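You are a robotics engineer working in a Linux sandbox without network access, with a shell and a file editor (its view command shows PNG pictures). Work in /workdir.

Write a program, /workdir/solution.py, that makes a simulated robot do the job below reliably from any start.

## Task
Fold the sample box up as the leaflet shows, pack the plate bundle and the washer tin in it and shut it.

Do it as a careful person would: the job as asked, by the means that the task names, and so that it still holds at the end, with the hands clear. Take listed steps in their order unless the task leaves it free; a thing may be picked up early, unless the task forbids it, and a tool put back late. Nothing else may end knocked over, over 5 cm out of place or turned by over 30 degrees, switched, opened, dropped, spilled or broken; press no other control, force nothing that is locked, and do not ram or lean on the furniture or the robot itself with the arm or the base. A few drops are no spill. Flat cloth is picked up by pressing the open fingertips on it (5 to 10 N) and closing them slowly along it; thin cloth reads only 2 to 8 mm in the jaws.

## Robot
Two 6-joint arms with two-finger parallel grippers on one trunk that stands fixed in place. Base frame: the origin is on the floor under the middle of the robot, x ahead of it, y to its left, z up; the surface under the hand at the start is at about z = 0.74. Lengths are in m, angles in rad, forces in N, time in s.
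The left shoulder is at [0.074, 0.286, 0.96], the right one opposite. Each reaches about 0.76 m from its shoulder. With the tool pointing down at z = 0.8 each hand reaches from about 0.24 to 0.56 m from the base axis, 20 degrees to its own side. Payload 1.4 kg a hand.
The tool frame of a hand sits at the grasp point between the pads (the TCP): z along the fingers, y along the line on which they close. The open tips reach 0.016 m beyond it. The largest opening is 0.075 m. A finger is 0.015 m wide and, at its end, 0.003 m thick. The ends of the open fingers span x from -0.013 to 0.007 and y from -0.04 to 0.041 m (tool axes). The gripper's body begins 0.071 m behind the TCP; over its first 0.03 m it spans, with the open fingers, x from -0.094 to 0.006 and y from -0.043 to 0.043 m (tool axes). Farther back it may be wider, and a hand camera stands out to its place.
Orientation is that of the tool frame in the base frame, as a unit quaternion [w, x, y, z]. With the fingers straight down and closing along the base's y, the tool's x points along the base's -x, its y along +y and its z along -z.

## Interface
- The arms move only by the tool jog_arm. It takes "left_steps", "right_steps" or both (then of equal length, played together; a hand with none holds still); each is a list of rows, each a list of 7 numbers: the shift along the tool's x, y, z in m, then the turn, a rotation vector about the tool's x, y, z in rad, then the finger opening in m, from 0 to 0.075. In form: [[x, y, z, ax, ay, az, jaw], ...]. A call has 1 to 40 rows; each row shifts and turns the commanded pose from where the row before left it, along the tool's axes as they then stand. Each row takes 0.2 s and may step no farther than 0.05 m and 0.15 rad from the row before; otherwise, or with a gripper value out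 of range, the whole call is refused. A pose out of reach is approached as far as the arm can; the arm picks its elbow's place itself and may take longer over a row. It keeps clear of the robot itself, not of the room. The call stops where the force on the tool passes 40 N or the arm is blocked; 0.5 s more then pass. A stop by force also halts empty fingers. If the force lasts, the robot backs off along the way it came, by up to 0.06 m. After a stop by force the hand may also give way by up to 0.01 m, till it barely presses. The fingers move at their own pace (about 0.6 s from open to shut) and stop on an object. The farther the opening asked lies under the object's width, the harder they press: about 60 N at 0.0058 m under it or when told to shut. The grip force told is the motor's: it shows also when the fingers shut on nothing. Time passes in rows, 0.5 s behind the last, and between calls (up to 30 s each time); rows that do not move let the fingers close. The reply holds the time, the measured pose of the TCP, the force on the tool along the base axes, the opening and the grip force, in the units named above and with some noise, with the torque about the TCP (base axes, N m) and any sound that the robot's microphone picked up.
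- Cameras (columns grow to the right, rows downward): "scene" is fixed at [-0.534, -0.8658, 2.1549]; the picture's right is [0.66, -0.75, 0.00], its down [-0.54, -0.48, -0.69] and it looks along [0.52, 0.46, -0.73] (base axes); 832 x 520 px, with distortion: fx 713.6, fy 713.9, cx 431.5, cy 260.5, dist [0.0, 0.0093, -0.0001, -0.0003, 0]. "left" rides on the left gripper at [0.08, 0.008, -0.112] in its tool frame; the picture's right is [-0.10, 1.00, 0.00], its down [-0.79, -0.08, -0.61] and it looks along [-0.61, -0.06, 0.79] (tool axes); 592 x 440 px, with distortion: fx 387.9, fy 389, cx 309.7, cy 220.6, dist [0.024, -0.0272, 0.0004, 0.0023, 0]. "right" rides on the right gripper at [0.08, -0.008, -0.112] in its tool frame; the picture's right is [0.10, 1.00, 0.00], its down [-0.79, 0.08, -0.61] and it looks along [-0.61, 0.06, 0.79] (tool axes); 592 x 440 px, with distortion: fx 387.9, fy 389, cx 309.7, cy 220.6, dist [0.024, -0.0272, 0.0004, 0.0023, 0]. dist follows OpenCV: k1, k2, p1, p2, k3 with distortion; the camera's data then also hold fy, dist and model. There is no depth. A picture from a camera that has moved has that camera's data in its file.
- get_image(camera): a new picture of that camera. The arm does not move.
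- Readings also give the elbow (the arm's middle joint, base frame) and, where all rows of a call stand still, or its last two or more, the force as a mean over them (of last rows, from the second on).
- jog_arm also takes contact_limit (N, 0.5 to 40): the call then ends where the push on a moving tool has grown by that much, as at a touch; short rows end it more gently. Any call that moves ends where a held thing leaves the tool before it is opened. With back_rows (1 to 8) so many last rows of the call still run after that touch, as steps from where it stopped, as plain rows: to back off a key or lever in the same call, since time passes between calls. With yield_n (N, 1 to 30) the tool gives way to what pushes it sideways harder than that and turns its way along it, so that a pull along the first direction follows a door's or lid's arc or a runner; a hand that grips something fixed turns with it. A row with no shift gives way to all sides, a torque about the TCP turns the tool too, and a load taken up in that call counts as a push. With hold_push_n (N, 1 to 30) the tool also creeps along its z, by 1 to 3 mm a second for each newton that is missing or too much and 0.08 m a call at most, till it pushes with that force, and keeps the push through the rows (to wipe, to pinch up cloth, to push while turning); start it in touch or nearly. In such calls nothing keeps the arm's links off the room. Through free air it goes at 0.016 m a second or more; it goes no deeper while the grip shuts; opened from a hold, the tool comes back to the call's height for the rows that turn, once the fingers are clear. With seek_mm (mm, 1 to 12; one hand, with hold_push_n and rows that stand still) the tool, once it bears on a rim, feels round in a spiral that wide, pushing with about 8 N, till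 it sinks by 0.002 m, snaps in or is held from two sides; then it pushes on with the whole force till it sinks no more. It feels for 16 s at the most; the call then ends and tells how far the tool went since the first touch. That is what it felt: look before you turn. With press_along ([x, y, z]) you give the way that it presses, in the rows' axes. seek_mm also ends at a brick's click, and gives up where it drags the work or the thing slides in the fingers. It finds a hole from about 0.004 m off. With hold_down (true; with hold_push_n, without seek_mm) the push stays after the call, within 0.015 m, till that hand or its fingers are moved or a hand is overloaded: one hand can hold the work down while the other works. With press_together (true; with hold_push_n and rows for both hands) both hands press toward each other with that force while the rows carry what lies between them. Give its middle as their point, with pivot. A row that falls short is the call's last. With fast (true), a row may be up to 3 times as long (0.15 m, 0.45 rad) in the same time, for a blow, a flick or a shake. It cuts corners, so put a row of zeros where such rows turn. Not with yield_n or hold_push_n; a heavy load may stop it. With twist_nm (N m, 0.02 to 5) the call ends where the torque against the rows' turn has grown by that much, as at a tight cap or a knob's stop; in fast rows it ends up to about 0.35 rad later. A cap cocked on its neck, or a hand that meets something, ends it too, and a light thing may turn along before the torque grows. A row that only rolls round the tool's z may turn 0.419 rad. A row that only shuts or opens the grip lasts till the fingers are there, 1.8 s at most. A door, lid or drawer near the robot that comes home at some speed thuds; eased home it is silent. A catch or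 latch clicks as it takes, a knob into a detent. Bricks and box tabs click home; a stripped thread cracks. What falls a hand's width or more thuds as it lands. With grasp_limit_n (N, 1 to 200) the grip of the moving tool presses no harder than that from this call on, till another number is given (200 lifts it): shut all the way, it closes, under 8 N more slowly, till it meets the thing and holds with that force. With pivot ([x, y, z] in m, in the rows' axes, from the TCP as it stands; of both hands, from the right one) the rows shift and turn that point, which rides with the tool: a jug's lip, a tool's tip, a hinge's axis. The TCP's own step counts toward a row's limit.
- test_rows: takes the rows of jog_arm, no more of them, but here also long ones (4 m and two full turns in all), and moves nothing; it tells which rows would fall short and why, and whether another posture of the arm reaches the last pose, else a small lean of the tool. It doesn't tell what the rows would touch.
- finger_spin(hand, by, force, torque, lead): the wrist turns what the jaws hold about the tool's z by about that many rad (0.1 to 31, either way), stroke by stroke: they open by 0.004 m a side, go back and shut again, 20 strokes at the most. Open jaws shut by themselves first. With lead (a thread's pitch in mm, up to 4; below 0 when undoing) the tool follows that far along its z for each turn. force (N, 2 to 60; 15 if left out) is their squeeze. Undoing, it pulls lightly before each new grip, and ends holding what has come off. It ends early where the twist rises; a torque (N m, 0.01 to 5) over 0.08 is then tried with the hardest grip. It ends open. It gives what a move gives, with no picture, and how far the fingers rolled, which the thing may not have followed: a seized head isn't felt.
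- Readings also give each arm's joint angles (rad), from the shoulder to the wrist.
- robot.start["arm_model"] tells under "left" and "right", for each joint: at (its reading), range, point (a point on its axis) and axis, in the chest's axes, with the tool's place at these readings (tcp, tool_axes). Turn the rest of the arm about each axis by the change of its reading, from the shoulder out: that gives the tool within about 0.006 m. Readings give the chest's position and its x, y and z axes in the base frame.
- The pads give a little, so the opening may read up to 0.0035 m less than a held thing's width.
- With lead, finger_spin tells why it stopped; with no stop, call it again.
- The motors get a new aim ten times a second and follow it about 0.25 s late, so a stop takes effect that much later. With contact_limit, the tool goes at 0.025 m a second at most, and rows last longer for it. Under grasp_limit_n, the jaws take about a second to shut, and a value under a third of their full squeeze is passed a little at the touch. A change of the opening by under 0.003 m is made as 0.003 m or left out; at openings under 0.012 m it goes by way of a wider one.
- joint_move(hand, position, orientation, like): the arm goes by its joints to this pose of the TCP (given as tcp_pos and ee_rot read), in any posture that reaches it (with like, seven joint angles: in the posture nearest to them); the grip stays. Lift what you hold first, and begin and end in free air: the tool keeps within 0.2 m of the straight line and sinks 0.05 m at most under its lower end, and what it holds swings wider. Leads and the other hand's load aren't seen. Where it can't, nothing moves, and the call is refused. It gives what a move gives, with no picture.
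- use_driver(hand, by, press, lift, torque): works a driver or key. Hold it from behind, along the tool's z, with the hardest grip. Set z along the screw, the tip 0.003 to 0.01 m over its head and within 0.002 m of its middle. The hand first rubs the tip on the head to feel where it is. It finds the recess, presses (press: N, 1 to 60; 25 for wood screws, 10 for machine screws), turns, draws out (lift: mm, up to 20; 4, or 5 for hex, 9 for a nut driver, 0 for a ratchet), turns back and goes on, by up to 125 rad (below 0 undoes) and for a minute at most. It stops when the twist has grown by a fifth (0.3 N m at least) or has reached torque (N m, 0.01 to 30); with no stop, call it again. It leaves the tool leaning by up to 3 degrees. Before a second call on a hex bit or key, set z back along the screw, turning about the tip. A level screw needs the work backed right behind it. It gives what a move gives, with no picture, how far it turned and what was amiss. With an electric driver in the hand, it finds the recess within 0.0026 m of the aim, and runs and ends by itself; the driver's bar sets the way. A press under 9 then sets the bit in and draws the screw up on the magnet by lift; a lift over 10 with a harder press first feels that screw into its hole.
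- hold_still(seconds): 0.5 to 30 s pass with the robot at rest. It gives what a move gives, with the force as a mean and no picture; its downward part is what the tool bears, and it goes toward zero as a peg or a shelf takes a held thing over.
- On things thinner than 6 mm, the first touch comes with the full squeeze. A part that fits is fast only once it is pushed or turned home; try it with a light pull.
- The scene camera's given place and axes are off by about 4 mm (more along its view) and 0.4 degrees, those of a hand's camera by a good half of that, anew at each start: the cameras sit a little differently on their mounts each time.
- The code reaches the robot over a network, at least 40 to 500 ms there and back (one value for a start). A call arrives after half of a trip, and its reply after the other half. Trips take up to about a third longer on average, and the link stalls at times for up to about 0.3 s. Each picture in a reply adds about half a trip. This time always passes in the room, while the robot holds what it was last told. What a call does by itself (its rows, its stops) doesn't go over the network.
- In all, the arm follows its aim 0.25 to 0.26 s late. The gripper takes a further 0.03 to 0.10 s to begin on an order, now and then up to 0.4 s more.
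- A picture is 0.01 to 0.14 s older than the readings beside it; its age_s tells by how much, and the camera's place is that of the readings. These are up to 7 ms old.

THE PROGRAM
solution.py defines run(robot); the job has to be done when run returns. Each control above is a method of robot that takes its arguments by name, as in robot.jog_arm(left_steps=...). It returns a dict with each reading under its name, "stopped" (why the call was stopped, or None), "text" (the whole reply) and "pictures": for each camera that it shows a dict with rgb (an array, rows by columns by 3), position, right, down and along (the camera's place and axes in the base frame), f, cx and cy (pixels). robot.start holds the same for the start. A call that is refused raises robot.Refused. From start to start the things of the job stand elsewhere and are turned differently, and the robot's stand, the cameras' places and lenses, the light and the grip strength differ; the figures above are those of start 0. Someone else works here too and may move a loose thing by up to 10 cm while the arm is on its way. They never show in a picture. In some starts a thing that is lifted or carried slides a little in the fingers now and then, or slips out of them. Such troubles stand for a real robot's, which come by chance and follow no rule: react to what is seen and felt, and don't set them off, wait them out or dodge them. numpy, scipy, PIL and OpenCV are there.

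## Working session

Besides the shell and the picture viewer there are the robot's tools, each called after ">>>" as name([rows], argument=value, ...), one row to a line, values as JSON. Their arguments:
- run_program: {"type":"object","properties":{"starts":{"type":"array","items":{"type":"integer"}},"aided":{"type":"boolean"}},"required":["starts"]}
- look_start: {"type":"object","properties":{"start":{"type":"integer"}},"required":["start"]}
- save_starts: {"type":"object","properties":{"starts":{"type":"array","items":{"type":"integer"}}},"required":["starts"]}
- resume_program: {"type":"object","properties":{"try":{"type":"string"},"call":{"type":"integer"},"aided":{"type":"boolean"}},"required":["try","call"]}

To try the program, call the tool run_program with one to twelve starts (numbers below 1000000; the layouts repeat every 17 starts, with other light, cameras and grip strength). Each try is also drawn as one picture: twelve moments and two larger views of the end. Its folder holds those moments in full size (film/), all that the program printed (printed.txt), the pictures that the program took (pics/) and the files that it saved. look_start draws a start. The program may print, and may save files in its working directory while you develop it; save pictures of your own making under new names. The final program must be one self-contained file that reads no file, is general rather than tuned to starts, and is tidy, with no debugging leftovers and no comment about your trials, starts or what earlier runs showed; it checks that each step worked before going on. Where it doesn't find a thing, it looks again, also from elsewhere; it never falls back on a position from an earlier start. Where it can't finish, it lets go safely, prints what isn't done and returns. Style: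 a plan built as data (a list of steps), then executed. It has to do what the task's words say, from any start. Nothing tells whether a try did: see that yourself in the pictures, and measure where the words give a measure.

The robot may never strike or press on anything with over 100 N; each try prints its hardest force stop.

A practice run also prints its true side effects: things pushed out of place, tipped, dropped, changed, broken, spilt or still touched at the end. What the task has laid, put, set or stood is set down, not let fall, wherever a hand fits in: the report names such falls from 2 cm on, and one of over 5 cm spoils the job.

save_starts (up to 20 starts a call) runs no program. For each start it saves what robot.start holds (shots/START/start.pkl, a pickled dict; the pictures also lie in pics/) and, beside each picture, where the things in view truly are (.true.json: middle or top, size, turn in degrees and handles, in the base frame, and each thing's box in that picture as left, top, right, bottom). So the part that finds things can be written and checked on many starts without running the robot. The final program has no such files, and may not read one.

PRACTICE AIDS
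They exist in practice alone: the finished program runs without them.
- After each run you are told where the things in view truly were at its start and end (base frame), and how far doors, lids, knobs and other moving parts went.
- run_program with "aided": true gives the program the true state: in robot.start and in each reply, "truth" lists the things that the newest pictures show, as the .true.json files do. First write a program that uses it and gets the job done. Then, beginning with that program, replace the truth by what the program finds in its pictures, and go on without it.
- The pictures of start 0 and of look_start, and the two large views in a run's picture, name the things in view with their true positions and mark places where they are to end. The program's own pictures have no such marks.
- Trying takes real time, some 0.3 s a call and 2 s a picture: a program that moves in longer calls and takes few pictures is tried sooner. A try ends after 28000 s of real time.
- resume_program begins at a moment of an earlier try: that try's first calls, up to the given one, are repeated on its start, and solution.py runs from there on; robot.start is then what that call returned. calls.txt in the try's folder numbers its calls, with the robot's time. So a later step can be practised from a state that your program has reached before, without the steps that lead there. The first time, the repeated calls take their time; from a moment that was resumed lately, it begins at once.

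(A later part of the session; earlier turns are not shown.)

```bash
cd /workdir; cat src/07_plan.py src/09_strokes.py
```

```text
# ---------------------------------------------------------------- the table and what stands on it

class Room:
    """A map of the table: its near edge, the low things on it and the tall ones at the back, which lean away.
    The room beside the robot isn't seen; it counts as taken up to the shoulders' height."""

    CELL = 0.005
    XS, YS = np.arange(0.05, 0.95, CELL), np.arange(-0.8, 0.8, CELL)
    POINTS = grid(XS, YS, [TABLE])

    def __init__(self):
        self.edge, self.items = 0.33, {}
        self.tall = self.distances(self.POINTS[:, 0].reshape(len(self.XS), -1) > 0.45)
        self.low = np.ones_like(self.tall)

    def distances(self, taken):
        return distance_transform_edt(~taken) * self.CELL if taken.any() else np.ones(taken.shape)

    def from_blank(self, box):
        return self.distances((panel_at(apply(inv(box), self.POINTS)) >= 0).reshape(len(self.XS), -1))

    def draw(self, sights, box):
        """Makes the map from pictures: a spot is free if one of them shows wood there."""
        def cells(values):
            return np.reshape(values, (len(self.XS), -1))

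        def cleaned(mask, size):
            return cv2.morphologyEx(mask.astype(np.uint8), cv2.MORPH_OPEN, np.ones((size, size), np.uint8)) > 0

        plain, seen = (np.array([pick(layer(s), s.pixels(self.POINTS)) for s in sights]) for layer in (lambda s: s.layers['plain'], lambda s: s.free))
        wood = cleaned(cells(plain.min(0) < -0.5), 3)
        rows = wood[:, wood.sum(0) > 20]
        self.edge = np.percentile(self.XS[rows.argmax(0)], 15)
        free = wood | (self.from_blank(box) < 0.015) | (self.XS < self.edge + 0.02)[:, None]
        for name in self.items:
            free |= cells(block_gaps(as_balls(self.POINTS), *self.item_block(name)) < 0.02)
        taken = cleaned(~free, 5)
        white = cells(np.maximum(plain, 0).sum(0) > 0.6 * seen.sum(0))
        self.tall = self.distances(np.maximum.accumulate(cleaned(taken & white, 7), 0))
        self.low = self.distances(taken)

    def on_brink(self, x, margin=0.0):
        """Whether a finger that lands there, to go for the card's edge, might catch on the table's instead."""
        return np.abs(x - self.edge + 0.0055) < 0.0125 + margin

    def item_block(self, name):
        return on_table(self.items[name]) @ pose(p=0.008 * Z), np.array([ITEMS[name].length / 2, ITEMS[name].across / 2, 0.008])

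    def lookup(self, field, x, y):
        return pick(field, np.stack([y - self.YS[0], x - self.XS[0]], -1) / self.CELL)

    def gap(self, balls):
        """The least distance of some balls from what stands on the table for good, and from the room beside the robot."""
        x, y, height, radius = np.moveaxis(balls - [0, 0, TABLE, 0], -1, 0)
        tall = np.maximum(0.9 * self.lookup(self.tall, x - 0.45 * height, y), height - 0.28)
        low = np.maximum(self.lookup(self.low, x, y), height - 0.045)
        beside = np.max([x - self.edge, 0.49 - np.abs(y), height - 0.225], 0)
        return (np.min([tall, low, beside], 0) - radius).min(-1)

    def item_gap(self, balls, but=()):
        gaps = [block_gaps(balls, *self.item_block(name)).min(-1) for name in self.items if name not in but]
        return np.min(gaps, 0) if gaps else np.ones(balls.shape[:-2])


# ---------------------------------------------------------------- choosing how to hold the hands, and how to get there

Key = namedtuple('Key', 'point jaw force finger tilt shape step then', defaults=(NONE, NONE, NONE, None, 0.02, 0))
Key.__doc__ = """A moment of a stroke, in the box's frame: where the finger on the side `finger` ends (or the middle between
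both), the force exerted, a turn added to the hand's stance, the box's shape by then, the length of a row on the way there,
and how many seconds to stay (or FEEL: to take the height felt there as the table's)."""
FEEL = -1
Stroke = namedtuple('Stroke', 'keys stances costs touches leave', defaults=((), ()))
Stroke.__doc__ = """Keys, the stances to choose from with their costs, what the fingers may touch, and the keys to let go with."""

GAZE = unit([-0.45, 0, 0.9])
PARK = {h: Aim(tips_at(frame(0.2 * X - Z, -X - 0.6 * SIDE[h] * Y), np.array([0.34, 0.48 * SIDE[h], 1.0])), 0.075) for h in SIDE}
EASY, HARD, IMPOSSIBLE = 12, 18, 100


def key_across(stance, key):
    return key.jaw / 2 * np.sign(stance[..., 1] @ key.finger)


def key_pose(box, stance, key):
    R = rot(key.tilt) @ stance
    lowest_corner = np.maximum(0.008 * R[..., 2:, 0], -0.002 * R[..., 2:, 0])
    return box @ tips_at(R, key.point + lowest_corner * Z, key_across(stance, key)) * [1, np.linalg.det(box), 1, 1]


def strain(gap, wanted):
    return 3 * np.maximum(0, 1 - gap / wanted) ** 2 + IMPOSSIBLE * (gap < 0)


def crossing(shapes, other_shapes):
    """The cost of two arms passing through these shapes in step."""
    gap = min(ball_gap(shapes, other_shapes).min(), ball_gap(shapes[1:] + shapes[:-1], other_shapes[1:] + other_shapes[:-1]).min() / 2) - 0.004
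    return strain(gap, 0.026) + 2 * strain(gap, 0.009)


class Planner:
    """Knows what stands in the arms' way. With a whim it also chooses what is not quite the best, to try something new."""

    def __init__(self, rig, room):
        self.rig, self.belief, self.room = rig, rig.belief, room
        self.whim, self.dice = 0.0, np.random.default_rng(0)

    def room_gap(self, balls):
        return np.minimum(self.room.gap(balls), trunk_gap(balls) - 0.008)

    def work_gap(self, balls, box, shape=None, touches=()):
        """The gap to table, box and items; the finger ends may touch, and whole fingers the things named."""
        index, count = np.arange(balls.shape[-2]), len(FINGER)
        ends = (index < 2 * count) & (FINGER[index % count, 2] > -0.004) & bool(touches)
        gap = np.minimum((balls[..., ~ends, 2] - balls[..., ~ends, 3] - TABLE).min(-1), self.room.item_gap(balls, touches))
        lowest = (balls[..., 2] - balls[..., 3]).reshape(-1, len(index)).min(0)
        for name, (T, half) in zip(PANELS, panel_blocks(box, shape or self.belief.shape)):
            used = ~(index < 2 * count if name in touches else ends) & (lowest < T[2, 3] + np.abs(T[2, :3]) @ half + 0.03)
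            if used.any():
                gap = np.minimum(gap, block_gaps(balls[..., used, :], T, half).min(-1))
        return gap

    def free_gap(self, balls):
        gaps = [self.work_gap(balls, self.belief.box(), {**self.belief.shape, 'held': name}) for name in self.belief.rests]
        return np.min([self.room_gap(balls)] + gaps, 0)

    def resting(self, hand):
        return self.belief.body(hand, self.rig.q[hand], self.rig.aim[hand].jaw)

    def shapes(self, hand, q, jaw, commanded=None):
        """An arm's true shape, and the one that the robot keeps the other arm out of."""
        return self.belief.body(hand, q, jaw), arm_balls(hand, q if commanded is None else commanded, jaw, GUARDED_FOREARM)

    def swing_gap(self, stroke, box):
        """How near the parts of the box that rise in a stroke come to the trunk and the room."""
        outlines = np.array([box_outline(key.shape or self.belief.shape)[EDGE_CUT][::2] for key in stroke.keys])
        points = np.linspace(outlines[:-1], outlines[1:], 4).reshape(-1, 3)
        balls = as_balls(apply(box, np.vstack([Z, points[points[:, 2] > 0.05]])), 0.004)
        return min(trunk_gap(balls), self.room.gap(balls))

    def rate(self, hand, stroke, box, keep=40):
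        """The best stances for a stroke, their costs, and the arm's shape at each key, as it is and as it is commanded."""
        poses = np.stack([key_pose(box, stroke.stances, key) for key in stroke.keys], 1)
        q, margin = self.belief.joints(hand, poses)
        extra, share = lead(hand, q, np.array([box[:3, :3] @ key.force for key in stroke.keys]), END)
        asked = q + extra
        spare = np.minimum(asked - LIMITS[:, 0], LIMITS[:, 1] - asked).min(-1)
        cost = stroke.costs + 8 * (1 - share.min(1)) ** 2 + strain(np.minimum(margin, spare + 0.1).min(1) - 0.04, 0.2)
        cost += IMPOSSIBLE * any(key.force[2] < -8 and apply(box, key.point)[0] < self.room.edge + 0.008 for key in stroke.keys)
        cost += HARD * any(key.then == FEEL and self.room.on_brink(apply(box, key.point)[0]) for key in stroke.keys)
        cost += self.whim * self.dice.random(len(cost))
        fit = np.argsort(cost)[:5 * keep]
        room, work, shapes = 1.0, 1.0, []
        for i, key in enumerate(stroke.keys):
            balls, ahead = arm_balls(hand, ik(hand, poses[fit, i])[0], key.jaw), arm_balls(hand, asked[fit, i], key.jaw, GUARDED_FOREARM)
            room = np.minimum(room, np.minimum(self.room_gap(balls), trunk_gap(ahead) - 0.006))
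            work = np.minimum(work, self.work_gap(balls, box, key.shape, stroke.touches))
            shapes.append(np.concatenate([balls, ahead], 1).astype(np.float32))
        cost = cost[fit] + strain(room, 0.025) + strain(work, 0.008)
        best = np.argsort(cost)[:keep]
        return stroke.stances[fit[best]], cost[best], np.stack(shapes, 1)[best]

    def choose(self, strokes, box, worst=IMPOSSIBLE):
        """The cost and the stances of {hand: stroke}. A second hand stays at its last key if it is one that lets go later;
        else both go in step."""
        (hand, stroke), *rest = strokes.items()
        stances, costs, shapes = self.rate(hand, stroke, box)
        costs += strain(self.swing_gap(stroke, box), 0.01)
        if not rest or costs.min() >= worst:
            return costs.min(), {hand: stances[costs.argmin()]}
        others, other_costs, other_shapes = self.rate(*rest[0], box, 80)
        if rest[0][1].leave:
            count = len(stroke.keys)
            shapes, other_shapes = shapes[:, [0, -1, *range(count)]], other_shapes[:, [0, 0] + [-1] * count]
        bounds = costs[:, None] + other_costs + strain(ball_gap(shapes[:, None, ::4, ::7], other_shapes[:, ::4, ::7]).min(-1) - 0.004, 0.026)
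        best = worst, None
        for i, j in zip(*np.unravel_index(np.argsort(bounds, None)[:200], bounds.shape)):
            if bounds[i, j] < best[0]:
                cost = costs[i] + other_costs[j] + crossing(shapes[i], other_shapes[j])
                best = min(best, (cost, {hand: stances[i], OTHER[hand]: others[j]}), key=lambda b: b[0])
        return best

    def best_of(self, options, box):
        """The cost, the strokes and the stances of the best of [{hand: stroke}]."""
        best = IMPOSSIBLE, None, None
        for strokes in options:
            cost, stances = self.choose(strokes, box, best[0])
            if cost < best[0]:
                best = cost, strokes, stances
            if best[0] < 0.4:
                break
        return best

    def aim(self, stance, key):
        box = self.belief.box()
        force = box[:3, :3] @ key.force
        if key.point[2] < 0.004 and apply(box, key.point)[0] < self.room.edge + 0.004:
            force = force * [1, 1, 0]
        return Aim(key_pose(box, stance, key), key.jaw, force, END + self.belief.sense * key_across(stance, key) * Y, key.step)

    def viewpoints(self, hand, target, views, jaw, other):
        """The poses from which a hand's camera looks at a point, for views as in CALIBRATIONS, their postures and costs."""
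        azimuths, distances, leans, cants = views.T[..., None]
        R = frame(-Z + 0 * leans, rot(azimuths * SIDE[hand] * Z) @ X) @ rot(leans * Y) @ rot(cants * SIDE[hand] * X)
        T = pose(R, target - distances * (R @ GAZE) - R @ self.belief.lens(hand)[:3, 3])
        q, margin = self.belief.joints(hand, T)
        balls = arm_balls(hand, ik(hand, T)[0], jaw)
        cost = strain(margin - 0.05, 0.2) + strain(self.free_gap(balls) - 0.015, 0.03)
        if other:
            cost += strain(ball_gap(balls, arm_balls(OTHER[hand], ik(OTHER[hand], other.pose)[0], other.jaw)) - 0.02, 0.06)
        return T, q, cost

    def viewpoint(self, hand, target, view, other):
        """A free aim close to that of a view."""
        changes = grid(np.arange(-4, 5) * 0.25, [0, 0.04, 0.08, 0.13], [-0.15, 0, 0.15, 0.3], [0])
        T, _, cost = self.viewpoints(hand, target, changes + view, 0.075, other)
        cost += changes ** 2 @ [1, 40, 6, 0]
        return Aim(T[cost.argmin()], 0.075) if cost.min() < IMPOSSIBLE else PARK[hand]

    def slack(self, hand, paths, jaw, other):
        """By how much each path is clearer than it has to be; toward its ends it need be no clearer than they are."""
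        shapes = self.shapes(hand, paths, max(jaw, self.rig.aim[hand].jaw))
        apart = np.minimum(*map(ball_gap, shapes, other))
        gaps = np.min([self.free_gap(shapes[0]), apart, 3 * apart - 0.024], 0)
        share, wanted = np.linspace(0, 1, gaps.shape[-1]), 0.045 if self.rig.carrying == hand else 0.025
        ends = np.minimum(wanted, gaps[..., [0, -1]] - 0.2 * np.abs(gaps[..., [0, -1]])) - wanted
        return (gaps - wanted + 0.002 - ends[..., :1] * ramp(share, 0.25, 0) - ends[..., 1:] * ramp(share, 0.75, 1)).min(-1)

    def route(self, hand, goal, jaw):
        """Postures that lead clear of everything to the goal, straight or by way of one between; None if there are none."""
        rig, start, share = self.rig, self.rig.q[hand], np.linspace(0, 1, 25)[:, None]
        other = self.shapes(OTHER[hand], rig.q[OTHER[hand]], rig.jaw[OTHER[hand]], ik(OTHER[hand], rig.sent[OTHER[hand]])[0])
        if min(map(ball_gap, self.shapes(hand, goal, jaw), other)) < 0.003:
            return None
        if self.slack(hand, start + share * (goal - start), jaw, other) > 0:
            return [start, goal]
        best = -0.012, None
        for spread in (0.15, 0.25, 0.35, 0.5, 0.7):
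            vias = (start + goal) / 2 + spread * (self.dice.normal(size=(30, 6)) * [0.7, 0.7, 0.7, 1, 0.7, 0.7] + [0, -1, 0, 0, 0, 0])
            vias = np.clip(vias, LIMITS[:, 0] + 0.15, LIMITS[:, 1] - 0.15)
            vias = vias[ik(hand, fk(hand, vias))[1] > 0.1, None]
            slack = self.slack(hand, start + ramp(share, 0, 0.5) * (vias - start) + ramp(share, 0.5, 1) * (goal - vias), jaw, other)
            best = max(best, (slack.max(), [start, vias[slack.argmax(), 0], goal]), key=lambda b: b[0])
            if best[0] > 0:
                break
        return best[1]

    def travel(self, aims):
        """Brings the hands to {hand: aim}: together if the straight ways are free, else one after the other."""
        rig, legs = self.rig, list(aims.items())
        if len(aims) == 2:
            paths = joint_paths({h: [rig.q[h], self.belief.joints(h, aim.pose)[0]] for h, aim in legs})
            if all(self.slack(h, paths[h], aim.jaw, self.shapes(OTHER[h], paths[OTHER[h]], 0.075)) > 0 for h, aim in legs):
                return rig.swing(paths, aims)
        aside = OTHER[legs[0][0]]
        for order in (legs, legs[::-1], [(aside, PARK[aside])] + legs):
            for hand, aim in order:
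                if rig.aim[hand] is not aim:
                    postures = self.route(hand, self.belief.joints(hand, aim.pose)[0], aim.jaw)
< truncated lines 261-348 >
...003), lifting(0.35, 2, 0.007), lifting(0.7, 2, 0.007), lifting(1, 2, 0.007, 7),
             lifting(0.7, 0.6, 0.012), lifting(0.4, 0, 0.012), key(0.35 * end, length + 0.015, NONE, 0.012)]
    return (Stroke(keys + [above(keys[-1], 0.05)], *edge_stances(out), (edge, 'base')),
            holding(on_panel(bent(0), name, along, 0.021), name, bent(end), jaw=0.03))


def hoisting(shape, name, handle, along, spot, end):
    """Cracks a crease: tips the box up by a side that stands."""
    def bent(angle):
        return {**shape, name: angle, 'held': name}

    def grip(angle, depth=0.024):
        return on_panel(bent(angle), handle, along, width(handle) - depth)

    def key(share, jaw, pull=0.0, depth=0.024, step=0.008, then=0):
        angle = share * end
        way = (grip(angle + 1) - grip(angle)) / np.radians(1)
        turn = panel_poses(bent(angle))[handle][:3, :3] @ rot(-np.pi / 2 * crease_axis(handle))
        return Key(grip(angle, depth), jaw, pull * (0.25 * way / (way @ way) + 0.4 * Z), NONE, rotvec(turn), bent(angle), step, then)

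    keys = [key(0, 0.04, depth=-0.04, step=0.02), key(0, 0.04, step=0.02), key(0, 0.001), key(0, 0.001),
            key(0.35, 0.001, 1), key(0.7, 0.001, 1), key(1, 0.001, 0.7, then=7), key(0.65, 0.001, 0.3), key(0.3, 0.001),
            key(0.3, 0.04), key(0.3, 0.04), key(0.3, 0.04, depth=-0.04, step=0.02)]
    found, costs = stances(PANELS[handle].out)
    return (Stroke(keys, found, costs + max(38 - end, 0) / 2 + max(42 - end, 0) / 8, (handle,)),
            holding(on_panel(bent(0), name, *spot), name, bent(end), 20, 0.03))


def sweep_keys(bent, name, along, angles, lever, lean, jaws, finger):
    """A finger catches a cracked panel's edge and leads it through these angles. The edge of a narrow wing would jam
    if it had to slide along the finger early on."""
    axis, out, keys = crease_axis(name), PANELS[name].out, []
    caught = np.clip(lever * np.sin(np.radians(angles[0])) - 0.002, 0.006, 0.018)
    depths, first_torque = (([1.1, 1.7], [caught, 0.02]), 0.19) if 'wing' in name else (([0.4, 1], [0.008, 0.0135]), 0.125)
    for angle in angles:
        outward, onward = panel_ways(bent(angle), name)
        rise = np.arctan2(outward[2], outward @ out) % (2 * np.pi)
        tilt = np.interp(rise, [1.6, 2.2], [lean, 0])
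        way = -outward if rise + tilt > np.pi / 2 else rot(-tilt * axis) @ -Z
        point = on_panel(bent(angle), name, along, width(name), -CARD / 2) + np.interp(rise, *depths) * way
        push = np.interp(rise, [0.55, 1.1], [max(0.2 / lever, 3.6), 0])
        torque = np.interp(angle, [0, 160], [first_torque, 0.267]) * np.interp(angle / angles[0], [1, 1.7], [0.3, 1])
        key = Key(np.maximum(point, [-1, -1, 0]), np.interp(angle, *jaws), torque / lever * onward - push * outward, finger * out, -tilt * axis, bent(angle), 0.007)
        if not keys and angle < 40:
            keys = landing(key._replace(point=point * [1, 1, 0] + 0.012 * out, force=-2 * Z, step=0.02, then=FEEL))
            key = key._replace(point=point * [1, 1, 0] + 0.001 * Z, force=-push * out, step=0.005)
        elif not keys:
            beside = key._replace(point=point + 0.012 * out)
            keys = [above(beside, 0.06), above(beside, 0)]
        keys.append(key)
    return keys


def sweeping(shape, name, along, end, press):
    """Folds a cracked panel over, presses on it and lets it come back. A wing is first bent a little further, to get a
    better hold under it."""
    def sweep(start, end, count):
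        return sweep_keys(lambda angle: {**shape, name: angle}, name, along, np.r_[start, np.linspace(start + 10, end, count)],
                          width(name), 0.2, ([70, 125], [0.045, 0.02]), 1)

    keys = sweep(max(shape[name], 5), end, 11)
    if 'wing' in name and shape[name] < 16:
        first, again = sweep(max(shape[name], 5), 54, 4), sweep(20, end, 11)
        keys = first + [first[-3]._replace(force=NONE), again[1]._replace(step=0.007), again[2]] + again[4:]
    last = keys[-1]._replace(then=8)
    back = [key._replace(force=NONE) for key in keys[-1:-4:-1]]
    keys += [last._replace(force=-press * (Z + 0.25 * PANELS[name].out)) if press else last] + back + [above(back[-1], 0.06)]
    return Stroke(keys, *edge_stances(PANELS[name].out), (name, PANELS[name].parent))


def tucking(shape, ear, span, locked, end=150):
    """Turns an ear of a standing side inward with the narrow edge of the shut fingers, low down; over this span of
    its angles the hand turns with it. If the finger ends trail the hand, a side that is not locked bends over instead."""
    side = PANELS[ear].parent
    upward, along = np.sign(crease_axis(ear) @ PANELS[side].out), -0.017 * PANELS[side].out[0]

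    def key(angle, force=0.0, depth=-0.0055, then=0):
        bent = {**shape, ear: angle}
        point = np.minimum(on_panel(bent, ear, along, 0.043, depth), [1, 1, 0.016])
        turn = np.radians(np.clip(angle, *span) - 90) * upward * Z
        return Key(point, 0.0, force * panel_ways(bent, ear)[1] * [1, 1, 0], NONE, turn, bent, 0.01, then)

    start = min(shape[ear], 90)
    first, last = key(start, depth=-0.028), key(0.58 * end, depth=-0.014)
    keys = [above(first, 0.06), first] + [key(angle, 3 if angle < 45 else 1.2) for angle in np.linspace(start + 10, end, 9)[:-1]]
    keys += [key(end, 1.2, then=2), last, above(last, 0.06)]
    found, costs = stances(X, np.arange(-2, 3) * 0.15, np.arange(-2, 3) * 0.2, (-0.15, 0, 0.15, 0.3, -0.3))
    fingers = (rot(first.tilt) @ found)[:, :, 2]
    trailing = [fingers @ PANELS[side].out, fingers @ PANELS[ear].out]
    costs = costs + sum(3 * np.maximum(0, 0.003 * span[0] + trail) for trail in trailing) + 1 - np.ptp(span) / 102
    if not locked:
        costs += 80 * np.maximum(0, trailing[0] - 0.27 + 0.0044 * span[0]) + 120 * np.maximum(0, trailing[1] - 0.065)
    ahead = found[:, :, 0] @ PANELS[ear].out < 0
    return Stroke(keys, found[ahead], costs[ahead], (ear, side))


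ROLL_PAUSE = -7


def rolling(shape, way):
    """Lifts the front wall by the inner wall's edge and rolls that over and down, till both lie between the fingers.
    A wall that has been rolled before and has sprung back is caught between the fingers from above."""
    def bent(angle):
        bend = max(angle - 90, 0) / 2
        return {**shape, 'front wall': angle - 2 * bend, 'wall top': bend, 'inner wall': bend}

    def key(point, jaw, force, state):
        return Key(np.r_[0.042 * way, point], jaw, np.array(force, float), Y, NONE, state, 0.007)

    def over(state, force, away=0.0):
        return key(on_panel(state, 'inner wall', 0, 0.037, -CARD / 2 - away)[1:], 0.055, force, state)

    def astride(angle, push, away=0.0):
        state = {**shape, 'front wall': angle}
        return key(on_panel(state, 'front wall', 0, 0.044, -CARD / 2)[1:] + [0.045 - away, 0], 0.045, push * (Y - Z), state)

    start = sum(shape[name] for name in FRONT)
    if start < 70:
        keys = sweep_keys(bent, 'inner wall', 0.042 * way, np.r_[max(start, 6), np.linspace(start + 10, 90, 6)], 0.117, 0.45, ([25, 80], [0, 0.055]), -1)
    elif start < 120:
        keys = [above(over(shape, NONE, 0.015), 0.06), over(shape, NONE, 0.015), over(shape, (0, 1.5, -1))]
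    else:
        first = astride(shape['front wall'], 1, 0.012)
        keys = [above(first, 0.08), first] + [astride(angle, 3.5) for angle in np.linspace(shape['front wall'], 90, 4)]
    keys += [over(bent(angle), force) for angle, force in ((120, (0, 3, -1.7)), (140, (0, 2.4, -3)), (160, (0, 1.5, -4.2))) if start < min(angle - 20, 120)]
    keys += [key(point, jaw, force, bent(angle)) for angle, point, jaw, force in (
        (180, (-0.039, min(0.058, keys[-1].point[2])), 0.055, (0, 0, -5.5)), (200, (-0.041, 0.042), 0.05, (0, -1, -6)),
        (230, (-0.044, 0.025), 0.044, (0, -2, -6)), (240, (-0.052, 0.018), 0.036, (0, -1, -3)), (245, (-0.061, 0.014), 0.03, NONE))]
    free = key((-0.063, 0.02), 0.03, NONE, bent(270))
    found, costs = stances(Y, (-0.35, 0.35), (-0.08, 0, 0.08))
    used = (found[:, 2, 0] > 0) & (found[:, 0, 0] * way > 0)
    return Stroke(keys + [free, above(free, 0.07)], found[used], costs[used], FRONT + ('near front ear', 'far front ear'))


def latching(shape):
    """Presses the inner wall's two tabs home."""
    keys = []
    for x in (0.035, -0.035):
        key = Key(np.array([x, -0.0775, 0.059]), 0.0, -25 * Z, shape=shape)
        keys += [above(key, 0.035), key._replace(force=-3 * Z, step=0.005), key._replace(then=0.5), key._replace(force=NONE), above(key, 0.035)]
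    return Stroke(keys, *stances(Y), FRONT)


def tipped(shape, angle, draw=0.0):
    """The shape with the tray tipped over its back edge, and drawn toward its front."""
    return {**shape, 'held': 'base', 'back wall': max(shape['back wall'], angle), 'moved': pose(p=-draw * Y) @ bending('back wall', -angle)}


def tilting(shape, along, start, top, draw):
    """Turns the tray over its back edge by a side, up to an angle and down onto its base. Once the lid lies on the
    table, that folds the back wall. To spare the wrist, the box is drawn toward its front for that."""
    def key(angle, drawn=0.0, jaw=0.001, depth=0.027, step=0.006):
        bent = tipped(shape, angle, drawn)
        return Key(on_panel(bent, 'near side', along, width('near side') - depth), jaw, NONE, NONE, np.radians(top / 2 - angle) * X, bent, step)

    def pressing(angle, onward):
        return key(angle, draw)._replace(force=np.interp(angle, [0, 45, 90], [1, 2, 5]) * (onward * Y - Z))

    keys = [key(start, 0, 0.04, -0.04, 0.02), key(start, 0, 0.04, step=0.02), key(start), key(start), key(start, draw)]
    if top > start:
        keys += [pressing(angle, 0.3) for angle in np.linspace(start, top, 6)[1:-1]] + [pressing(top, 0.3)._replace(then=6)]
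    keys += [pressing(angle, 0) for angle in np.linspace(top, 0, 5)[1:]] + [key(0), key(0, 0, 0.04), key(0, 0, 0.04), key(0, 0, 0.04, -0.04, 0.02)]
    return Stroke(keys, *stances(X, LEANS / 1.4), ('near side',))


def rocking(shape, spot, laid):
    """Presses the raised lid onto the table, which rocks the box over its back edge; it then takes the shape laid."""
    hold = holding(np.array(spot), 'lid', laid, jaw=0.035)
    arc = [Key(apply(panel_poses(bent)['lid'], np.r_[spot, CARD + 0.006]), 0.035, shape=bent, step=0.005)
           for bent in (tipped(shape, share * shape['back wall']) for share in (0, 0.35, 0.7))]
    arc.insert(0, above(arc[0], 0.05)._replace(shape=shape))
    return hold._replace(keys=arc + [key._replace(shape=laid) for key in hold.keys[2:]], leave=hold.leave[:1] + arc[::-1])


def lid_at(shape, angle):
    """The shape with the lid turned this far from the table: the back wall goes first."""
    lid = max(shape['lid'], angle - 90)
    return {**shape, 'back wall': angle - lid, 'lid': lid}


def lid_key(shape, angle, push=None):
    """The shut fingers lead the lid near its front edge."""
    bent = lid_at(shape, angle)
    outward, onward = panel_ways(bent, 'lid')
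    tilt = np.interp(angle, [90, 130], [0.3, 0])
    way = -outward if np.radians(angle) + tilt > np.pi / 2 else rot(-tilt * X) @ -Z
    point = on_panel(bent, 'lid', 0.025, width('lid') + CARD / 2, -CARD / 2) + np.interp(angle, [120, 150], [0.022, 0.035]) * way
    push = np.interp(angle, [80, 100, 150], [0.8, 1.6, 1.2]) if push is None else push
    return Key(point + 0.003 * Y * (angle < 150), 0.0, push * onward - np.interp(angle, [30, 70], [1.5, 0]) * outward, NONE, -tilt * X, bent, 0.012)


def shutting(shape):
    """One hand leads the lid down while the other pushes the flap in behind the front wall."""
    def flap_key(angle, flap, push, away=0.0):
        bent = {**lid_at(shape, angle), 'flap': flap}
        return Key(on_panel(bent, 'flap', -0.02, 0.031, -0.0035 - away), 0.0, push * panel_ways(bent, 'flap')[1], NONE, NONE, bent, 0.008)

    loose = max(shape['flap'], 58)
    steps = [(135, loose, 0, 0.045), (150, loose, 0, 0.025), (150, loose, 0, 0.003), (152, 85, 2), (154, 106, 4), (159, 106, 4), (164, 106, 4), (167, 106, 4)]
    start = min(shape['back wall'] + shape['lid'], 122)
    lid = [lid_key(shape, angle) for angle in np.linspace(start, 124, 2 + int((124 - start) / 11))]
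    behind = lid[0]._replace(point=lid[0].point + 0.02 * Y)
    lid, flap = [above(behind, 0.08), above(behind, 0)] + lid, [flap_key(*step) for step in steps]
    flap = [flap[0]._replace(shape=key.shape, step=0.02) for key in lid] + flap
    lid += [lid_key(shape, step[0]) for step in steps] + [lid_key(shape, *step) for step in ((169, 2), (175, 2.5), (180, 3), (180, 5), (180, 0))]
    lid.append(above(lid[-1], 0.06))
    away = [flap[-1]._replace(point=flap[-1].point + shift, force=NONE) for shift in ([0, -0.02, 0.012], [0, -0.04, 0.03])]
    flap += [away[min(i, 1)]._replace(shape={**key.shape, 'flap': 90}) for i, key in enumerate(lid[len(flap):])]
    slopes, swings, rolls = grid((0.7, 0.8, 0.9), np.arange(-2, 3) * 0.25, np.arange(12) * np.pi / 6).T[..., None]
    pokes = frame(np.sin(slopes) * (rot(swings * Z) @ Y) - np.cos(slopes) * Z, Z) @ rot(rolls * Z)
    return (Stroke([key._replace(shape=other.shape) for key, other in zip(lid, flap)], *stances(Y, swivels=(-0.2, 0, 0.2)), ('lid', 'flap')),
            Stroke(flap, pokes, ((slopes - 0.8) ** 2 + 0.5 * swings ** 2)[:, 0], ('base',)))


def dragging(shape, move, spot, force=9):
    """Slides the box by the fingers' friction on a flat panel; move is its new pose in its own frame."""
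    start, turn = np.r_[spot, CARD], rotvec(move[:3, :3])
    way = unit(apply(move, start) - start)
    end = Key(apply(move, start) + 0.003 * way, 0.05, -force * Z, NONE, turn, {**shape, 'moved': move}, 0.008)
    keys, pull = landing(Key(start, 0.05, -force * Z)), force * (0.55 * way - Z)
    return Stroke(keys + [keys[-1]._replace(force=pull), end._replace(force=pull), end, above(end, 0.004), above(end, 0.07)], *any_stances(), ('base', 'lid'))


def towing(shape, move):
    """Slides the tray by its front wall."""
    grip = pinching(shape, 'front wall', 0, 0)
    moved = [key._replace(point=apply(move, key.point), tilt=rotvec(move[:3, :3]), shape={**shape, 'moved': move}, step=0.008) for key in grip.leave]
    return grip._replace(keys=grip.keys + moved, leave=())


def carrying(name, start, goal, turn, height):
    """Picks an item up at one place (x, y, yaw) and sets it down, turned by so much, at another."""
    item = ITEMS[name]
    pick = Key(np.r_[start[:2], 0.003], 0.075, NONE, NONE, -turn * Z, None, 0.006)
    put = Key(np.r_[goal[:2], height + 0.0035], 0.0, item.weight * Z, NONE, NONE, None, 0.004)
    loose = put._replace(jaw=item.across + 0.012, force=NONE)
    keys = [above(pick, 0.08), above(pick, 0.02), pick, above(pick, 0.08)._replace(jaw=0.0, force=put.force, step=0.012),
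            above(put, 0.11)._replace(force=put.force), above(put, 0.012)._replace(force=put.force, step=0.012), put, loose, above(loose, 0.1)]
    return Stroke(keys, *stances(rot(goal[2] * Z) @ Y), (name,))
```

```bash
cd /workdir; cat src/06_rig.py; cat dev/wrap.py
```

```text
# ---------------------------------------------------------------- moving the arms

MOST_LEAD = 0.1, 0.29
Aim = namedtuple('Aim', 'pose jaw force at step', defaults=(NONE, END, 0.02))


def tips_at(R, point, across=0.0):
    """The tool pose that puts the finger ends (or the point that far across them) there."""
    return pose(R, point - R @ END - R[..., 1] * np.asarray(across)[..., None])


def shifted(aim, shift):
    return aim._replace(pose=pose(p=shift) @ aim.pose)


def blend(A, B, share):
    """Poses between A and B; the finger ends go straight."""
    R = A[:3, :3] @ rot(share[:, None] * rotvec(A[:3, :3].T @ B[:3, :3]))
    a, b = apply(A, END), apply(B, END)
    return tips_at(R, a + share[:, None] * (b - a))


def lead(hand, q, force, at):
    """How far the joints must be asked beyond their places for a point of the tool to exert a force, and what share
    of the force they can be asked for."""
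    frames = chain(hand, q)
    point = frames[6][..., :3, 3] + (frames[6][..., :3, :3] @ at[..., None])[..., 0]
    extra = torques(frames, point, force) * (1 / STIFFNESS + FLEX)
    change = fk(hand, q + extra) - frames[6]
    far, turned = np.linalg.norm(change[..., :3, 3], axis=-1), np.linalg.norm(change[..., :3, :3], axis=(-1, -2)) / np.sqrt(2)
    share = 1 / np.maximum(1, np.maximum(far / MOST_LEAD[0], turned / MOST_LEAD[1]))
    return extra * share[..., None], share


def joint_paths(ways):
    """Postures, a row apart, that lead each hand of {hand: [postures]} through its own, all ending together."""
    marks = {h: np.r_[0, np.cumsum(np.abs(np.diff(qs, axis=0) * [1.4, 1.4, 1.4, 1, 1, 1]).max(1) + 1e-6)] for h, qs in ways.items()}
    share = np.linspace(0, 1, 2 + int(max(m[-1] for m in marks.values()) / 0.12))
    return {h: np.stack([np.interp(share * marks[h][-1], marks[h], q) for q in np.transpose(qs)], 1) for h, qs in ways.items()}


class Rig:
    """Moves the soft arms to true poses: it asks for as much more as friction and the wanted force take up."""

    def __init__(self, robot, belief):
        self.robot, self.belief, self.reading, self.carrying, self.clicks = robot, belief, robot.start, None, 0
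        self.jaw = {h: min(0.075, self.opening(h)) for h in SIDE}
        self.sent, self.q, self.lag, self.aim = {}, {}, {}, {}
        self.settle()

    def call(self, control, **arguments):
        self.reading = getattr(self.robot, control)(**arguments)
        self.clicks += sum(line.count('click') for line in self.reading['text'].split('\n') if line.startswith('heard'))

    def opening(self, hand):
        return self.reading[hand + '_grip_width']

    def joints(self, hand):
        return ik(hand, read_pose(self.reading, hand))[0]

    def tool(self, hand):
        load = STIFFNESS * (ik(hand, self.sent[hand])[0] - self.joints(hand))
        return self.belief.tool(hand, self.joints(hand) - FLEX * load)

    def miss(self, hand):
        """How far the working finger's end is from where it is meant to be."""
        aim = self.aim[hand]
        return apply(self.tool(hand), aim.at) - apply(aim.pose, aim.at)

    def anchor(self, hand):
        """Makes the commanded pose that of the readings."""
        T = self.sent[hand] = read_pose(self.reading, hand)
        x, y, z, w = Rotation.from_matrix(T[:3, :3]).as_quat()
        with suppress(self.robot.Refused):
            self.call('joint_move', hand=hand, position=T[:3, 3].tolist(), orientation=[w, x, y, z])

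    def settle(self):
        """Takes the arms as they stand."""
        for h in SIDE:
            self.anchor(h)
            self.q[h], self.lag[h] = ik(h, self.sent[h])[0], np.zeros(6)
            self.aim[h] = Aim(self.belief.tool(h, self.q[h]), self.jaw[h])

    def commands(self, hand, qs, loads):
        out = []
        for q, extra in zip(qs, lead(hand, qs, loads[:, :3], loads[:, 3:])[0]):
            self.lag[hand] = np.clip(self.lag[hand] + 4 * (q - self.q[hand]), -DEAD_BAND, DEAD_BAND)
            self.q[hand] = q
            out.append(np.clip(q + extra + self.lag[hand], LIMITS[:, 0] + 0.01, LIMITS[:, 1] - 0.01))
        return fk(hand, np.array(out))

    def rows(self, goals):
        """Splits {hand: [(pose, opening)]} into rows: the goal's number, {hand: row} and {hand: pose after it}."""
        at = {h: self.sent[h] for h in goals}
        for number, goal in enumerate(zip(*goals.values())):
            steps = [as_vector(inv(at[h]) @ T) for h, (T, _) in zip(goals, goal)]
            count = 1 + int(max(max(np.linalg.norm(s[:3]) / 0.045, np.linalg.norm(s[3:]) / 0.14) for s in steps))
            for poses in zip(*(blend(at[h], T, np.arange(1, count + 1) / count) for h, (T, _) in zip(goals, goal))):
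                row = {h: as_vector(inv(at[h]) @ T).tolist() + [float(jaw)] for h, T, (_, jaw) in zip(goals, poses, goal)}
                at = dict(zip(goals, poses))
                yield number, row, at

    def send(self, goals, **options):
        """Commands {hand: [(pose, opening)]}. A stop because card left a grip drops the push of both hands;
        that is taken up again."""
        rows = list(self.rows(goals))
        for first in range(0, len(rows), 40):
            part = rows[first:first + 40]
            self.call('jog_arm', **{h + '_steps': [row[h] for _, row, _ in part] for h in goals}, **options)
            why = self.reading['stopped'] or ('out of reach' if 'out of reach' in self.reading['text'] else None)
            stop_row = re.search(r'in row (\d+)', why or '')
            number, row, at = part[min(int(stop_row.group(1)), len(part)) - 1 if stop_row else -1]
            for h in goals:
                self.sent[h], self.jaw[h] = at[h], row[h][6]
            if why and 'left the tool' in why and not self.carrying:
                pushes = {h: [(self.sent[h], self.jaw[h])] * 2 for h in SIDE}
                for h in SIDE:
                    self.anchor(h)
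                self.send(pushes)
                return self.send({h: goal[number:] for h, goal in goals.items()}, **options)
            if why:
                self.settle()
                raise Failure('an arm was stopped: ' + why)

    def move(self, ways, **options):
        """Leads the hands through {hand: [aims]} in straight lines, in step with each other."""
        poses, jaws, loads = ({h: [] for h in ways} for _ in range(3))
        at = dict(self.aim)
        for aims in zip(*ways.values()):
            count = np.ceil(max(max(np.linalg.norm(apply(aim.pose, END) - apply(at[h].pose, END)) / aim.step,
                                    np.linalg.norm(as_vector(inv(at[h].pose) @ aim.pose)[3:]) / 0.12,
                                    np.linalg.norm(aim.force - at[h].force) / 3, 1) for h, aim in zip(ways, aims)))
            share = np.arange(1, count + 1) / count
            for h, aim in zip(ways, aims):
                now, at[h] = at[h], aim
                poses[h] += list(blend(now.pose, aim.pose, share))
                jaws[h] += list(now.jaw + share * (aim.jaw - now.jaw))
                loads[h] += list(np.linspace(np.r_[now.force, now.at], np.r_[aim.force, aim.at], len(share) + 1)[1:])
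        postures = {h: self.belief.joints(h, np.array(poses[h])) for h in ways}
        if min(margin.min() for _, margin in postures.values()) < 0:
            raise Failure('a hand cannot reach')
        self.aim = at
        self.send({h: list(zip(self.commands(h, postures[h][0], np.array(loads[h])), jaws[h])) for h in ways}, **options)

    def swing(self, paths, aims):
        """Leads the hands by their joints along {hand: postures} to {hand: aim}."""
        self.aim = {**self.aim, **aims}
        self.send({h: [(T, aims[h].jaw) for T in self.commands(h, qs[1:], np.zeros((len(qs) - 1, 6)))] for h, qs in paths.items()})

    def grip(self, hand, jaw, rows=4, **options):
        """Opens or shuts the fingers where they stand."""
        self.aim[hand] = self.aim[hand]._replace(jaw=jaw)
        self.send({hand: [(self.sent[hand], jaw)] * rows}, **options)
        return self.opening(hand)

    def wait(self, seconds):
        self.call('hold_still', seconds=seconds)


# ================================================================ development wrapper
import pickle, time, os, traceback
np.set_printoptions(precision=1, suppress=True, linewidth=220)
import builtins
def print(*a, **k):
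    with open('log.txt', 'a') as f: builtins.print(*a, **k, file=f)
if os.environ.get('OFFLINE'): print = builtins.print
class Counter:
    def __init__(s, r, n=0): s.r, s.n, s.start, s.Refused, s.truth, s.t, s.fresh, s.when = r, n, r.start, r.Refused, {}, 0, {}, {}
    def __getattr__(s, k):
        f = getattr(s.r, k)
        def g(**kw):
            s.n += 1
            try: r = f(**kw)
            except s.Refused as e: print('  !! #%d refused' % s.n, k, str(e)[:150]); raise
            s.t = r.get('time', s.t)
            if r.get('stopped'): print('  !! #%d' % s.n, r['stopped'][:100])
            for l in r['text'].split('\n'):
                if any(w in l.lower() for w in ('sound', 'click', 'thud', 'hear', 'crack', 'out of reach')): print('  ** #%d' % s.n, l[:120])
            if k == 'get_image': s.fresh = things(r); s.truth.update(s.fresh); s.when.update({n: s.n for n in s.fresh})
            return r
        return g
def things(r):
    t = r.get('truth') or []
    return {x['name']: x for x in (t['things'] if isinstance(t, dict) else t)}
def tname(n, sense):
    if n == 'base': return 'sample box'
    a, b = ('right', 'left') if sense > 0 else ('left', 'right')
    return 'sample box ' + n.replace('wing', 'lid wing').replace('flap', 'lid flap').replace('near', a).replace('far', b)
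def ab(n): return ''.join(w[0] for w in n.split()) if ' ' in n else n
def truth_angles(t, sense): return {n: t[tname(n, sense)]['now'] for n in CREASES if tname(n, sense) in t}
def truth_place(belief, t, angles):
    P = panel_poses({**belief.shape, **angles}); A = []; W = []
    for n, p in PANELS.items():
        if tname(n, belief.sense) in t:
            x = t[tname(n, belief.sense)]
            A.append((apply(P[p.parent], p.hinge)[:2] if p.parent else np.zeros(2)) * [belief.sense, 1]); W.append(x.get('pivot', x['centre'])[:2])
    if len(A) < 3: return None
    A = np.array(A) @ [1, 1j]; W = np.array(W) @ [1, 1j]
    r = ((W - W.mean()) * (A - A.mean()).conj()).sum(); r /= abs(r); c = W.mean() - r * A.mean()
    return np.array([c.real, c.imag, belief.x[2] + (np.angle(r) - belief.x[2] + np.pi) % (2 * np.pi) - np.pi])
SIGHTS = []
_sight = Eyes.sight
def sight_logged(self, hand):
    before = pickle.dumps(self.belief.__dict__); s = _sight(self, hand); s.n = self.rig.robot.n; s.truth = dict(self.rig.robot.fresh)
    pickle.dump(dict(belief=before, hand=hand, n=s.n, white=self.white[hand], jaw=self.rig.opening(hand), other=self.planner.resting(OTHER[hand]), truth=s.truth,
                     items=dict(self.room.items), picture={k: v for k, v in s.picture.items() if k != 'rgb'}), open('sight%04d.pkl' % s.n, 'wb'))
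    return s
Eyes.sight = sight_logged
_register = Eyes.register
def register_logged(self, sight, *a, **k):
    b = self.belief; tip = apply(inv(b.lens(sight.hand)), END); V = sight.view(); t0 = time.process_time()
    fit = _register(self, sight, *a, **k)
    d = (apply(inv(sight.view()), tip) - apply(inv(V), tip)) * 1000
    print('    fit #%d %s' % (sight.n, sight.hand[0]), '%d/%d' % (fit.found.sum(), fit.shown.sum()) if fit else 'NONE', d, '%.1fs' % (time.process_time() - t0))
    return fit
Eyes.register = register_logged
_best = Planner.best_of
def best_logged(self, options, box):
    t0 = time.process_time(); r = _best(self, options, box)
    print('    plan cost %.1f' % r[0], 'option', [o is r[1] for o in options].index(True) if r[1] else None, 'of', len(options), {h[0]: (R[:, 2].round(2).tolist(), R[:, 0].round(2).tolist()) for h, R in (r[2] or {}).items()} if r[1] else '', 'at', box[:2, 3] * 1000, '%.1fs' % (time.process_time() - t0))
    return r
Planner.best_of = best_logged
_move = Rig.move
def move_logged(self, ways, **k):
    _move(self, ways, **k); B = inv(self.belief.box())
    for h in ways:
        a = self.aim[h]
        print('      #%d %s' % (self.robot.n, h[0]), 'aim', apply(B @ a.pose, a.at) * 1000, 'miss', B[:3, :3] @ self.miss(h) * 1000, 'F', B[:3, :3] @ self.reading[h + '_contact_force'], 'w%.1f' % (self.opening(h) * 1000))
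Rig.move = move_logged
_grip = Rig.grip
def grip_logged(self, hand, jaw, *a, **k):
    w = _grip(self, hand, jaw, *a, **k); print('      #%d %s grip %.0f -> %.1f' % (self.robot.n, hand[0], jaw * 1000, w * 1000)); return w
Rig.grip = grip_logged
_stock = Job.take_stock
def stock_logged(self):
    d = self.doubts is not None and self.station is not None
    try: _stock(self)
    finally:
        if d: report(self.rig, self.room)
Job.take_stock = stock_logged
_spot = Eyes.spot
def spot_logged(self, name, sights, near=None):
    r = _spot(self, name, sights, near); t = self.rig.robot.truth.get(name)
    print('    spot #%d' % self.rig.robot.n, name, self.room.items[name] * [1000, 1000, 57.3] if r else None, t and (t['centre'], t['yaw'], t.get('tilt'))); return r
Eyes.spot = spot_logged
RIG = ('jaw', 'sent', 'q', 'lag', 'aim', 'carrying', 'clicks')
def save_state(job, title):
    rig = job.rig
    d = dict(title=title, n=rig.robot.n, belief=vars(job.belief), room=vars(job.room), white=job.eyes.white, truth=rig.robot.truth,
             rig={k: getattr(rig, k) for k in RIG if k != 'aim'}, aim={h: tuple(a) for h, a in rig.aim.items()},
             job={k: v for k, v in vars(job).items() if k not in ('belief', 'room', 'rig', 'planner', 'eyes', 'way_back')})
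    if not os.environ.get('OFFLINE'): pickle.dump(d, open('state%04d.pkl' % rig.robot.n, 'wb'))
def START_PICTURES(path):
    import glob; out = {}
    for f in sorted(glob.glob('/workdir/runs/*_start%s/sight0*.pkl' % path.split('_start')[1].split('/')[0]))[-40:]:
        d = pickle.load(open(f, 'rb')); out[d['hand']] = dict(d['picture'], rgb=np.zeros((440, 592, 3), np.uint8))
    return out
def load_state(robot, path):
    d = pickle.load(open(path, 'rb')); robot.n = d['n']; robot.truth = d['truth']
    job = Job.__new__(Job); job.belief = Belief.__new__(Belief); job.belief.fixed = []; job.belief.rests = ['base']; vars(job.belief).update(d['belief']); vars(job.belief).pop('lies_on', 0);
    if not job.belief.fixed and d['rig'].get('clicks'): job.belief.fixed = list(TRAY)
    job.room = Room(); vars(job.room).update(d['room'])
    rig = job.rig = Rig.__new__(Rig); rig.robot, rig.belief, rig.reading = robot, job.belief, robot.start; rig.clicks = 0; vars(rig).update(d['rig']); rig.aim = {h: Aim(*a) for h, a in d['aim'].items()}
    job.planner = Planner(rig, job.room); robot.start.setdefault('pictures', {}); robot.start['pictures'] = {**START_PICTURES(path), **robot.start['pictures']}; job.eyes = Eyes(rig, job.planner); job.eyes.white = d['white']; job.way_back = None; vars(job).update(d['job'])
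    return job, d['title']
class Enough(Exception): pass
def logged_plan(stop=None):
    def wrap(step):
        def action(job, *a):
            save_state(job, step.title)
            if step.title == stop: raise Enough
            print('=== #%d %.0fs' % (job.rig.robot.n, job.rig.robot.t), step.title, 'attempt', job.attempt); step.action(job, *a)
            if step.action is Job.survey: report(job.rig, job.room); print('edge %.3f station' % job.room.edge, job.station * [1000, 1000, 57.3]); save_map(job.room)
        return step._replace(action=action)
    return [wrap(s) for s in make_plan()]
def dev_run(robot, stop=None, resume=None, tries=None):
    robot = Counter(robot); plan = logged_plan(stop); first = 0
    if tries: plan = [s._replace(tries=tries) for s in plan]
    if resume:
        job, title = load_state(robot, resume); first = [s.title for s in plan].index(title)
    else: job = Job(robot)
    undone = None
    try:
        for step in plan[first:]:
            if step.title == stop: job.take_stock(); save_state(job, stop); break
            if not job.achieve(step, plan) and not step.can_wait: undone = step.title; break
        with suppress(Failure): job.planner.travel(PARK)
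    except Enough: pass
    except Exception: print(traceback.format_exc()); undone = 'CRASH'
    print('END', undone, '%.0fs' % robot.t); builtins.print('END', undone)
WATCH = []
def peek(rig, hands, label=''):
    t = {}
    for c in list(hands) + ['scene']:
        t.update(things(rig.robot.get_image(camera=c))); A = truth_angles(t, rig.belief.sense)
        if all(n in A for n in WATCH): break
    print('        ~#%d' % rig.robot.n, label, ' '.join('%s %s' % (ab(n), '%.0f' % A[n] if n in A else '?') for n in WATCH), 'tilt', t.get('sample box', {}).get('tilt'))
def watch(*names, hands=None):
    WATCH[:] = names
    def move(self, ways, **k):
        for aims in zip(*ways.values()):
            move_logged(self, {h: [a] for h, a in zip(ways, aims)}, **k); peek(self, ways)
    def grip(self, hand, *a, **k):
        w = grip_logged(self, hand, *a, **k); peek(self, [hand]); return w
    Rig.move = lambda self, ways, **k: (move if hands is None or set(ways) & set(hands) else move_logged)(self, ways, **k); Rig.grip = grip
def report(rig, room, label=''):
    b = rig.belief; t = rig.robot.truth; A = truth_angles(t, b.sense); S = b.shape; p = truth_place(b, rig.robot.fresh, {**S, **A}); old = {n: rig.robot.n - rig.robot.when.get(tname(n, b.sense), 0) > 3 for n in CREASES}
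    print('  #%d %.0fs cpu%.0f' % (rig.robot.n, rig.robot.t, time.process_time()), label, b.lies_on, b.x[:3] * [1000, 1000, 57.3], 'err', None if p is None else (b.x[:3] - p) * [1000, 1000, 57.3], 'tilt', t.get('sample box', {}).get('tilt'))
    print('     ', ' '.join('%s %.0f%s' % (ab(n), S[n], '(%.0f%s)' % (A[n], '~' if old[n] else '!!' * int(abs(A[n] - S[n]) > 6)) if n in A else '') for n in CREASES if max(abs(S[n]), abs(A.get(n, 0))) > 2 and not (n in b.fixed and abs(A.get(n, 90) - 90) < 4)))
def report_items(rig, room):
    t = rig.robot.truth
    for n in ITEMS: print('     ', n, room.items[n] * [1000, 1000, 57.3] if n in room.items else None, n in t and (t[n]['centre'], t[n]['yaw'], t[n].get('tilt')))
def save_map(room, name='map.png'):
    cv2.imwrite(name, np.dstack([(room.low == 0) * 150, np.broadcast_to((room.XS < room.edge)[:, None], room.low.shape) * 100, (room.tall == 0) * 255]).astype(np.uint8)[::-1, ::-1])
```

```bash
cd /workdir; tail -8 src/07_plan.py; sed -n 1,85p src/09_strokes.py
```

```text
                if rig.aim[hand] is not aim:
                    postures = self.route(hand, self.belief.joints(hand, aim.pose)[0], aim.jaw)
                    if postures is None:
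                        break
                    rig.swing(joint_paths({hand: postures}), {hand: aim})
            else:
                return
        raise Failure('a hand finds no free way')


# ---------------------------------------------------------------- strokes
# A crease holds about 0.2 N m and springs back to six tenths of how far it was bent, so each is overfolded and held.
# No finger gets under a flat panel, so each is first cracked: held down while the rest of the blank is tipped up.

LEANS = np.arange(-0.7, 0.75, 0.1)
SLOW = 0.0035
HEEL = np.array([-0.094, 0, -0.071])
WALL = 0.0096


def on_panel(shape, name, along, out, depth=0.0):
    """A point of a panel, given from its crease's middle: along +x or +y, outward, and toward the inner face."""
    panel = PANELS[name]
    return apply(panel_poses(shape)[name], panel.hinge + along * np.abs(crease_axis(name)) + out * panel.out + depth * Z)


def panel_ways(shape, name):
    """The way toward a panel's far edge, and the way it moves when folded on."""
    R = panel_poses(shape)[name][:3, :3]
    return R @ PANELS[name].out, R @ Z


def stances(closing, leans=LEANS, swivels=(0,), cants=(0,)):
    """Tool orientations that close along a level way: leaning in the fingers' plane, swivelled about the
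    upright and canted sideways, each either way round, with how far they are from upright."""
    way, lean, swivel, cant = grid((1, -1), leans, swivels, cants).T[..., None]
    found = rot(swivel * Z) @ frame(-Z + 0 * way, np.cross(Z, closing) * way) @ rot(lean * Y) @ rot(cant * X)
    return found, (0.5 * lean ** 2 + 2 * cant ** 2 + 8 * swivel ** 2 * (np.ptp(swivels) < 1))[:, 0]


def edge_stances(out):
    found, costs = stances(out, swivels=(-0.1, 0, 0.1))
    return found, costs + 30 * np.maximum(0, found[:, 2, 0] - 0.35)


def any_stances():
    return stances(X, swivels=np.arange(0, 3.1, 0.26))


def above(key, height):
    return key._replace(point=key.point + height * Z, force=NONE, step=0.02, then=0)


def landing(key, height=0.07):
    """Keys that set the fingers down gently at a key."""
    return [above(key, height), above(key, 0.01), key._replace(force=NONE, step=SLOW, then=0), key]


def holding(point, panel, shape, force=22, jaw=0.05):
    """Presses a panel on the table with the open fingers, while the box takes this shape."""
    keys = landing(Key(np.r_[point[:2], CARD], jaw, -force * Z))
    return Stroke(keys[:-1] + [keys[-1]._replace(shape=shape)], *any_stances(), (panel,), [keys[2], keys[0]])


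def pinching(shape, wall, along, force):
    """Pinches a wall, sets it upright and presses the box down by it."""
    upright, thick, wide = {**shape, wall: 90}, *((WALL, 0.04) if wall == 'front wall' else (CARD, 0.06))
    key = Key(on_panel(upright, wall, along, width(wall) - 0.022, (thick - CARD) / 2), wide)
    shut = key._replace(jaw=thick - 0.002, shape=upright)
    keys = [above(key, 0.065), key, key._replace(jaw=0.03), key._replace(jaw=0.018), shut, shut, shut._replace(force=-force * Z)]
    return Stroke(keys, *stances(PANELS[wall].out), FRONT if wall == 'front wall' else (wall,), [shut, key._replace(jaw=0.04), above(key._replace(jaw=0.04), 0.065)])


def prying(shape, name, edge, along, end):
    """Cracks a crease of the flat blank: tips the blank up by a finger pressed against the opposite edge."""
    axis, out, length = crease_axis(edge), PANELS[edge].out, width(edge)

    def bent(angle):
        return {**shape, name: angle, edge: 0, 'held': name}

    def key(angle, reach, force, step, then=0):
        point = on_panel(bent(angle), edge, along, reach, -CARD / 2)
        return Key(point, 0.045, force, out, (0.6 * np.radians(angle) - 0.15) * axis, bent(angle), step, then)

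    def lifting(share, lift, step, then=0):
        outward, onward = panel_ways(bent(share * end), edge)
        return key(share * end, length, -6 * outward + lift * onward, step, then)

    keys = landing(key(0, length + 0.009, -3 * Z, 0.02, FEEL)) + [key(0, length, -2 * Z - 6 * out, 0.005, 0.5)]
    keys += [lifting(0.08, 0.5, 0.003), lifting(0.35, 2, 0.007), lifting(0.7, 2, 0.007), lifting(1, 2, 0.007, 7),
             lifting(0.7, 0.6, 0.012), lifting(0.4, 0, 0.012), key(0.35 * end, length + 0.015, NONE, 0.012)]
    return (Stroke(keys + [above(keys[-1], 0.05)], *edge_stances(out), (edge, 'base')),
            holding(on_panel(bent(0), name, along, 0.021), name, bent(end), jaw=0.03))
```

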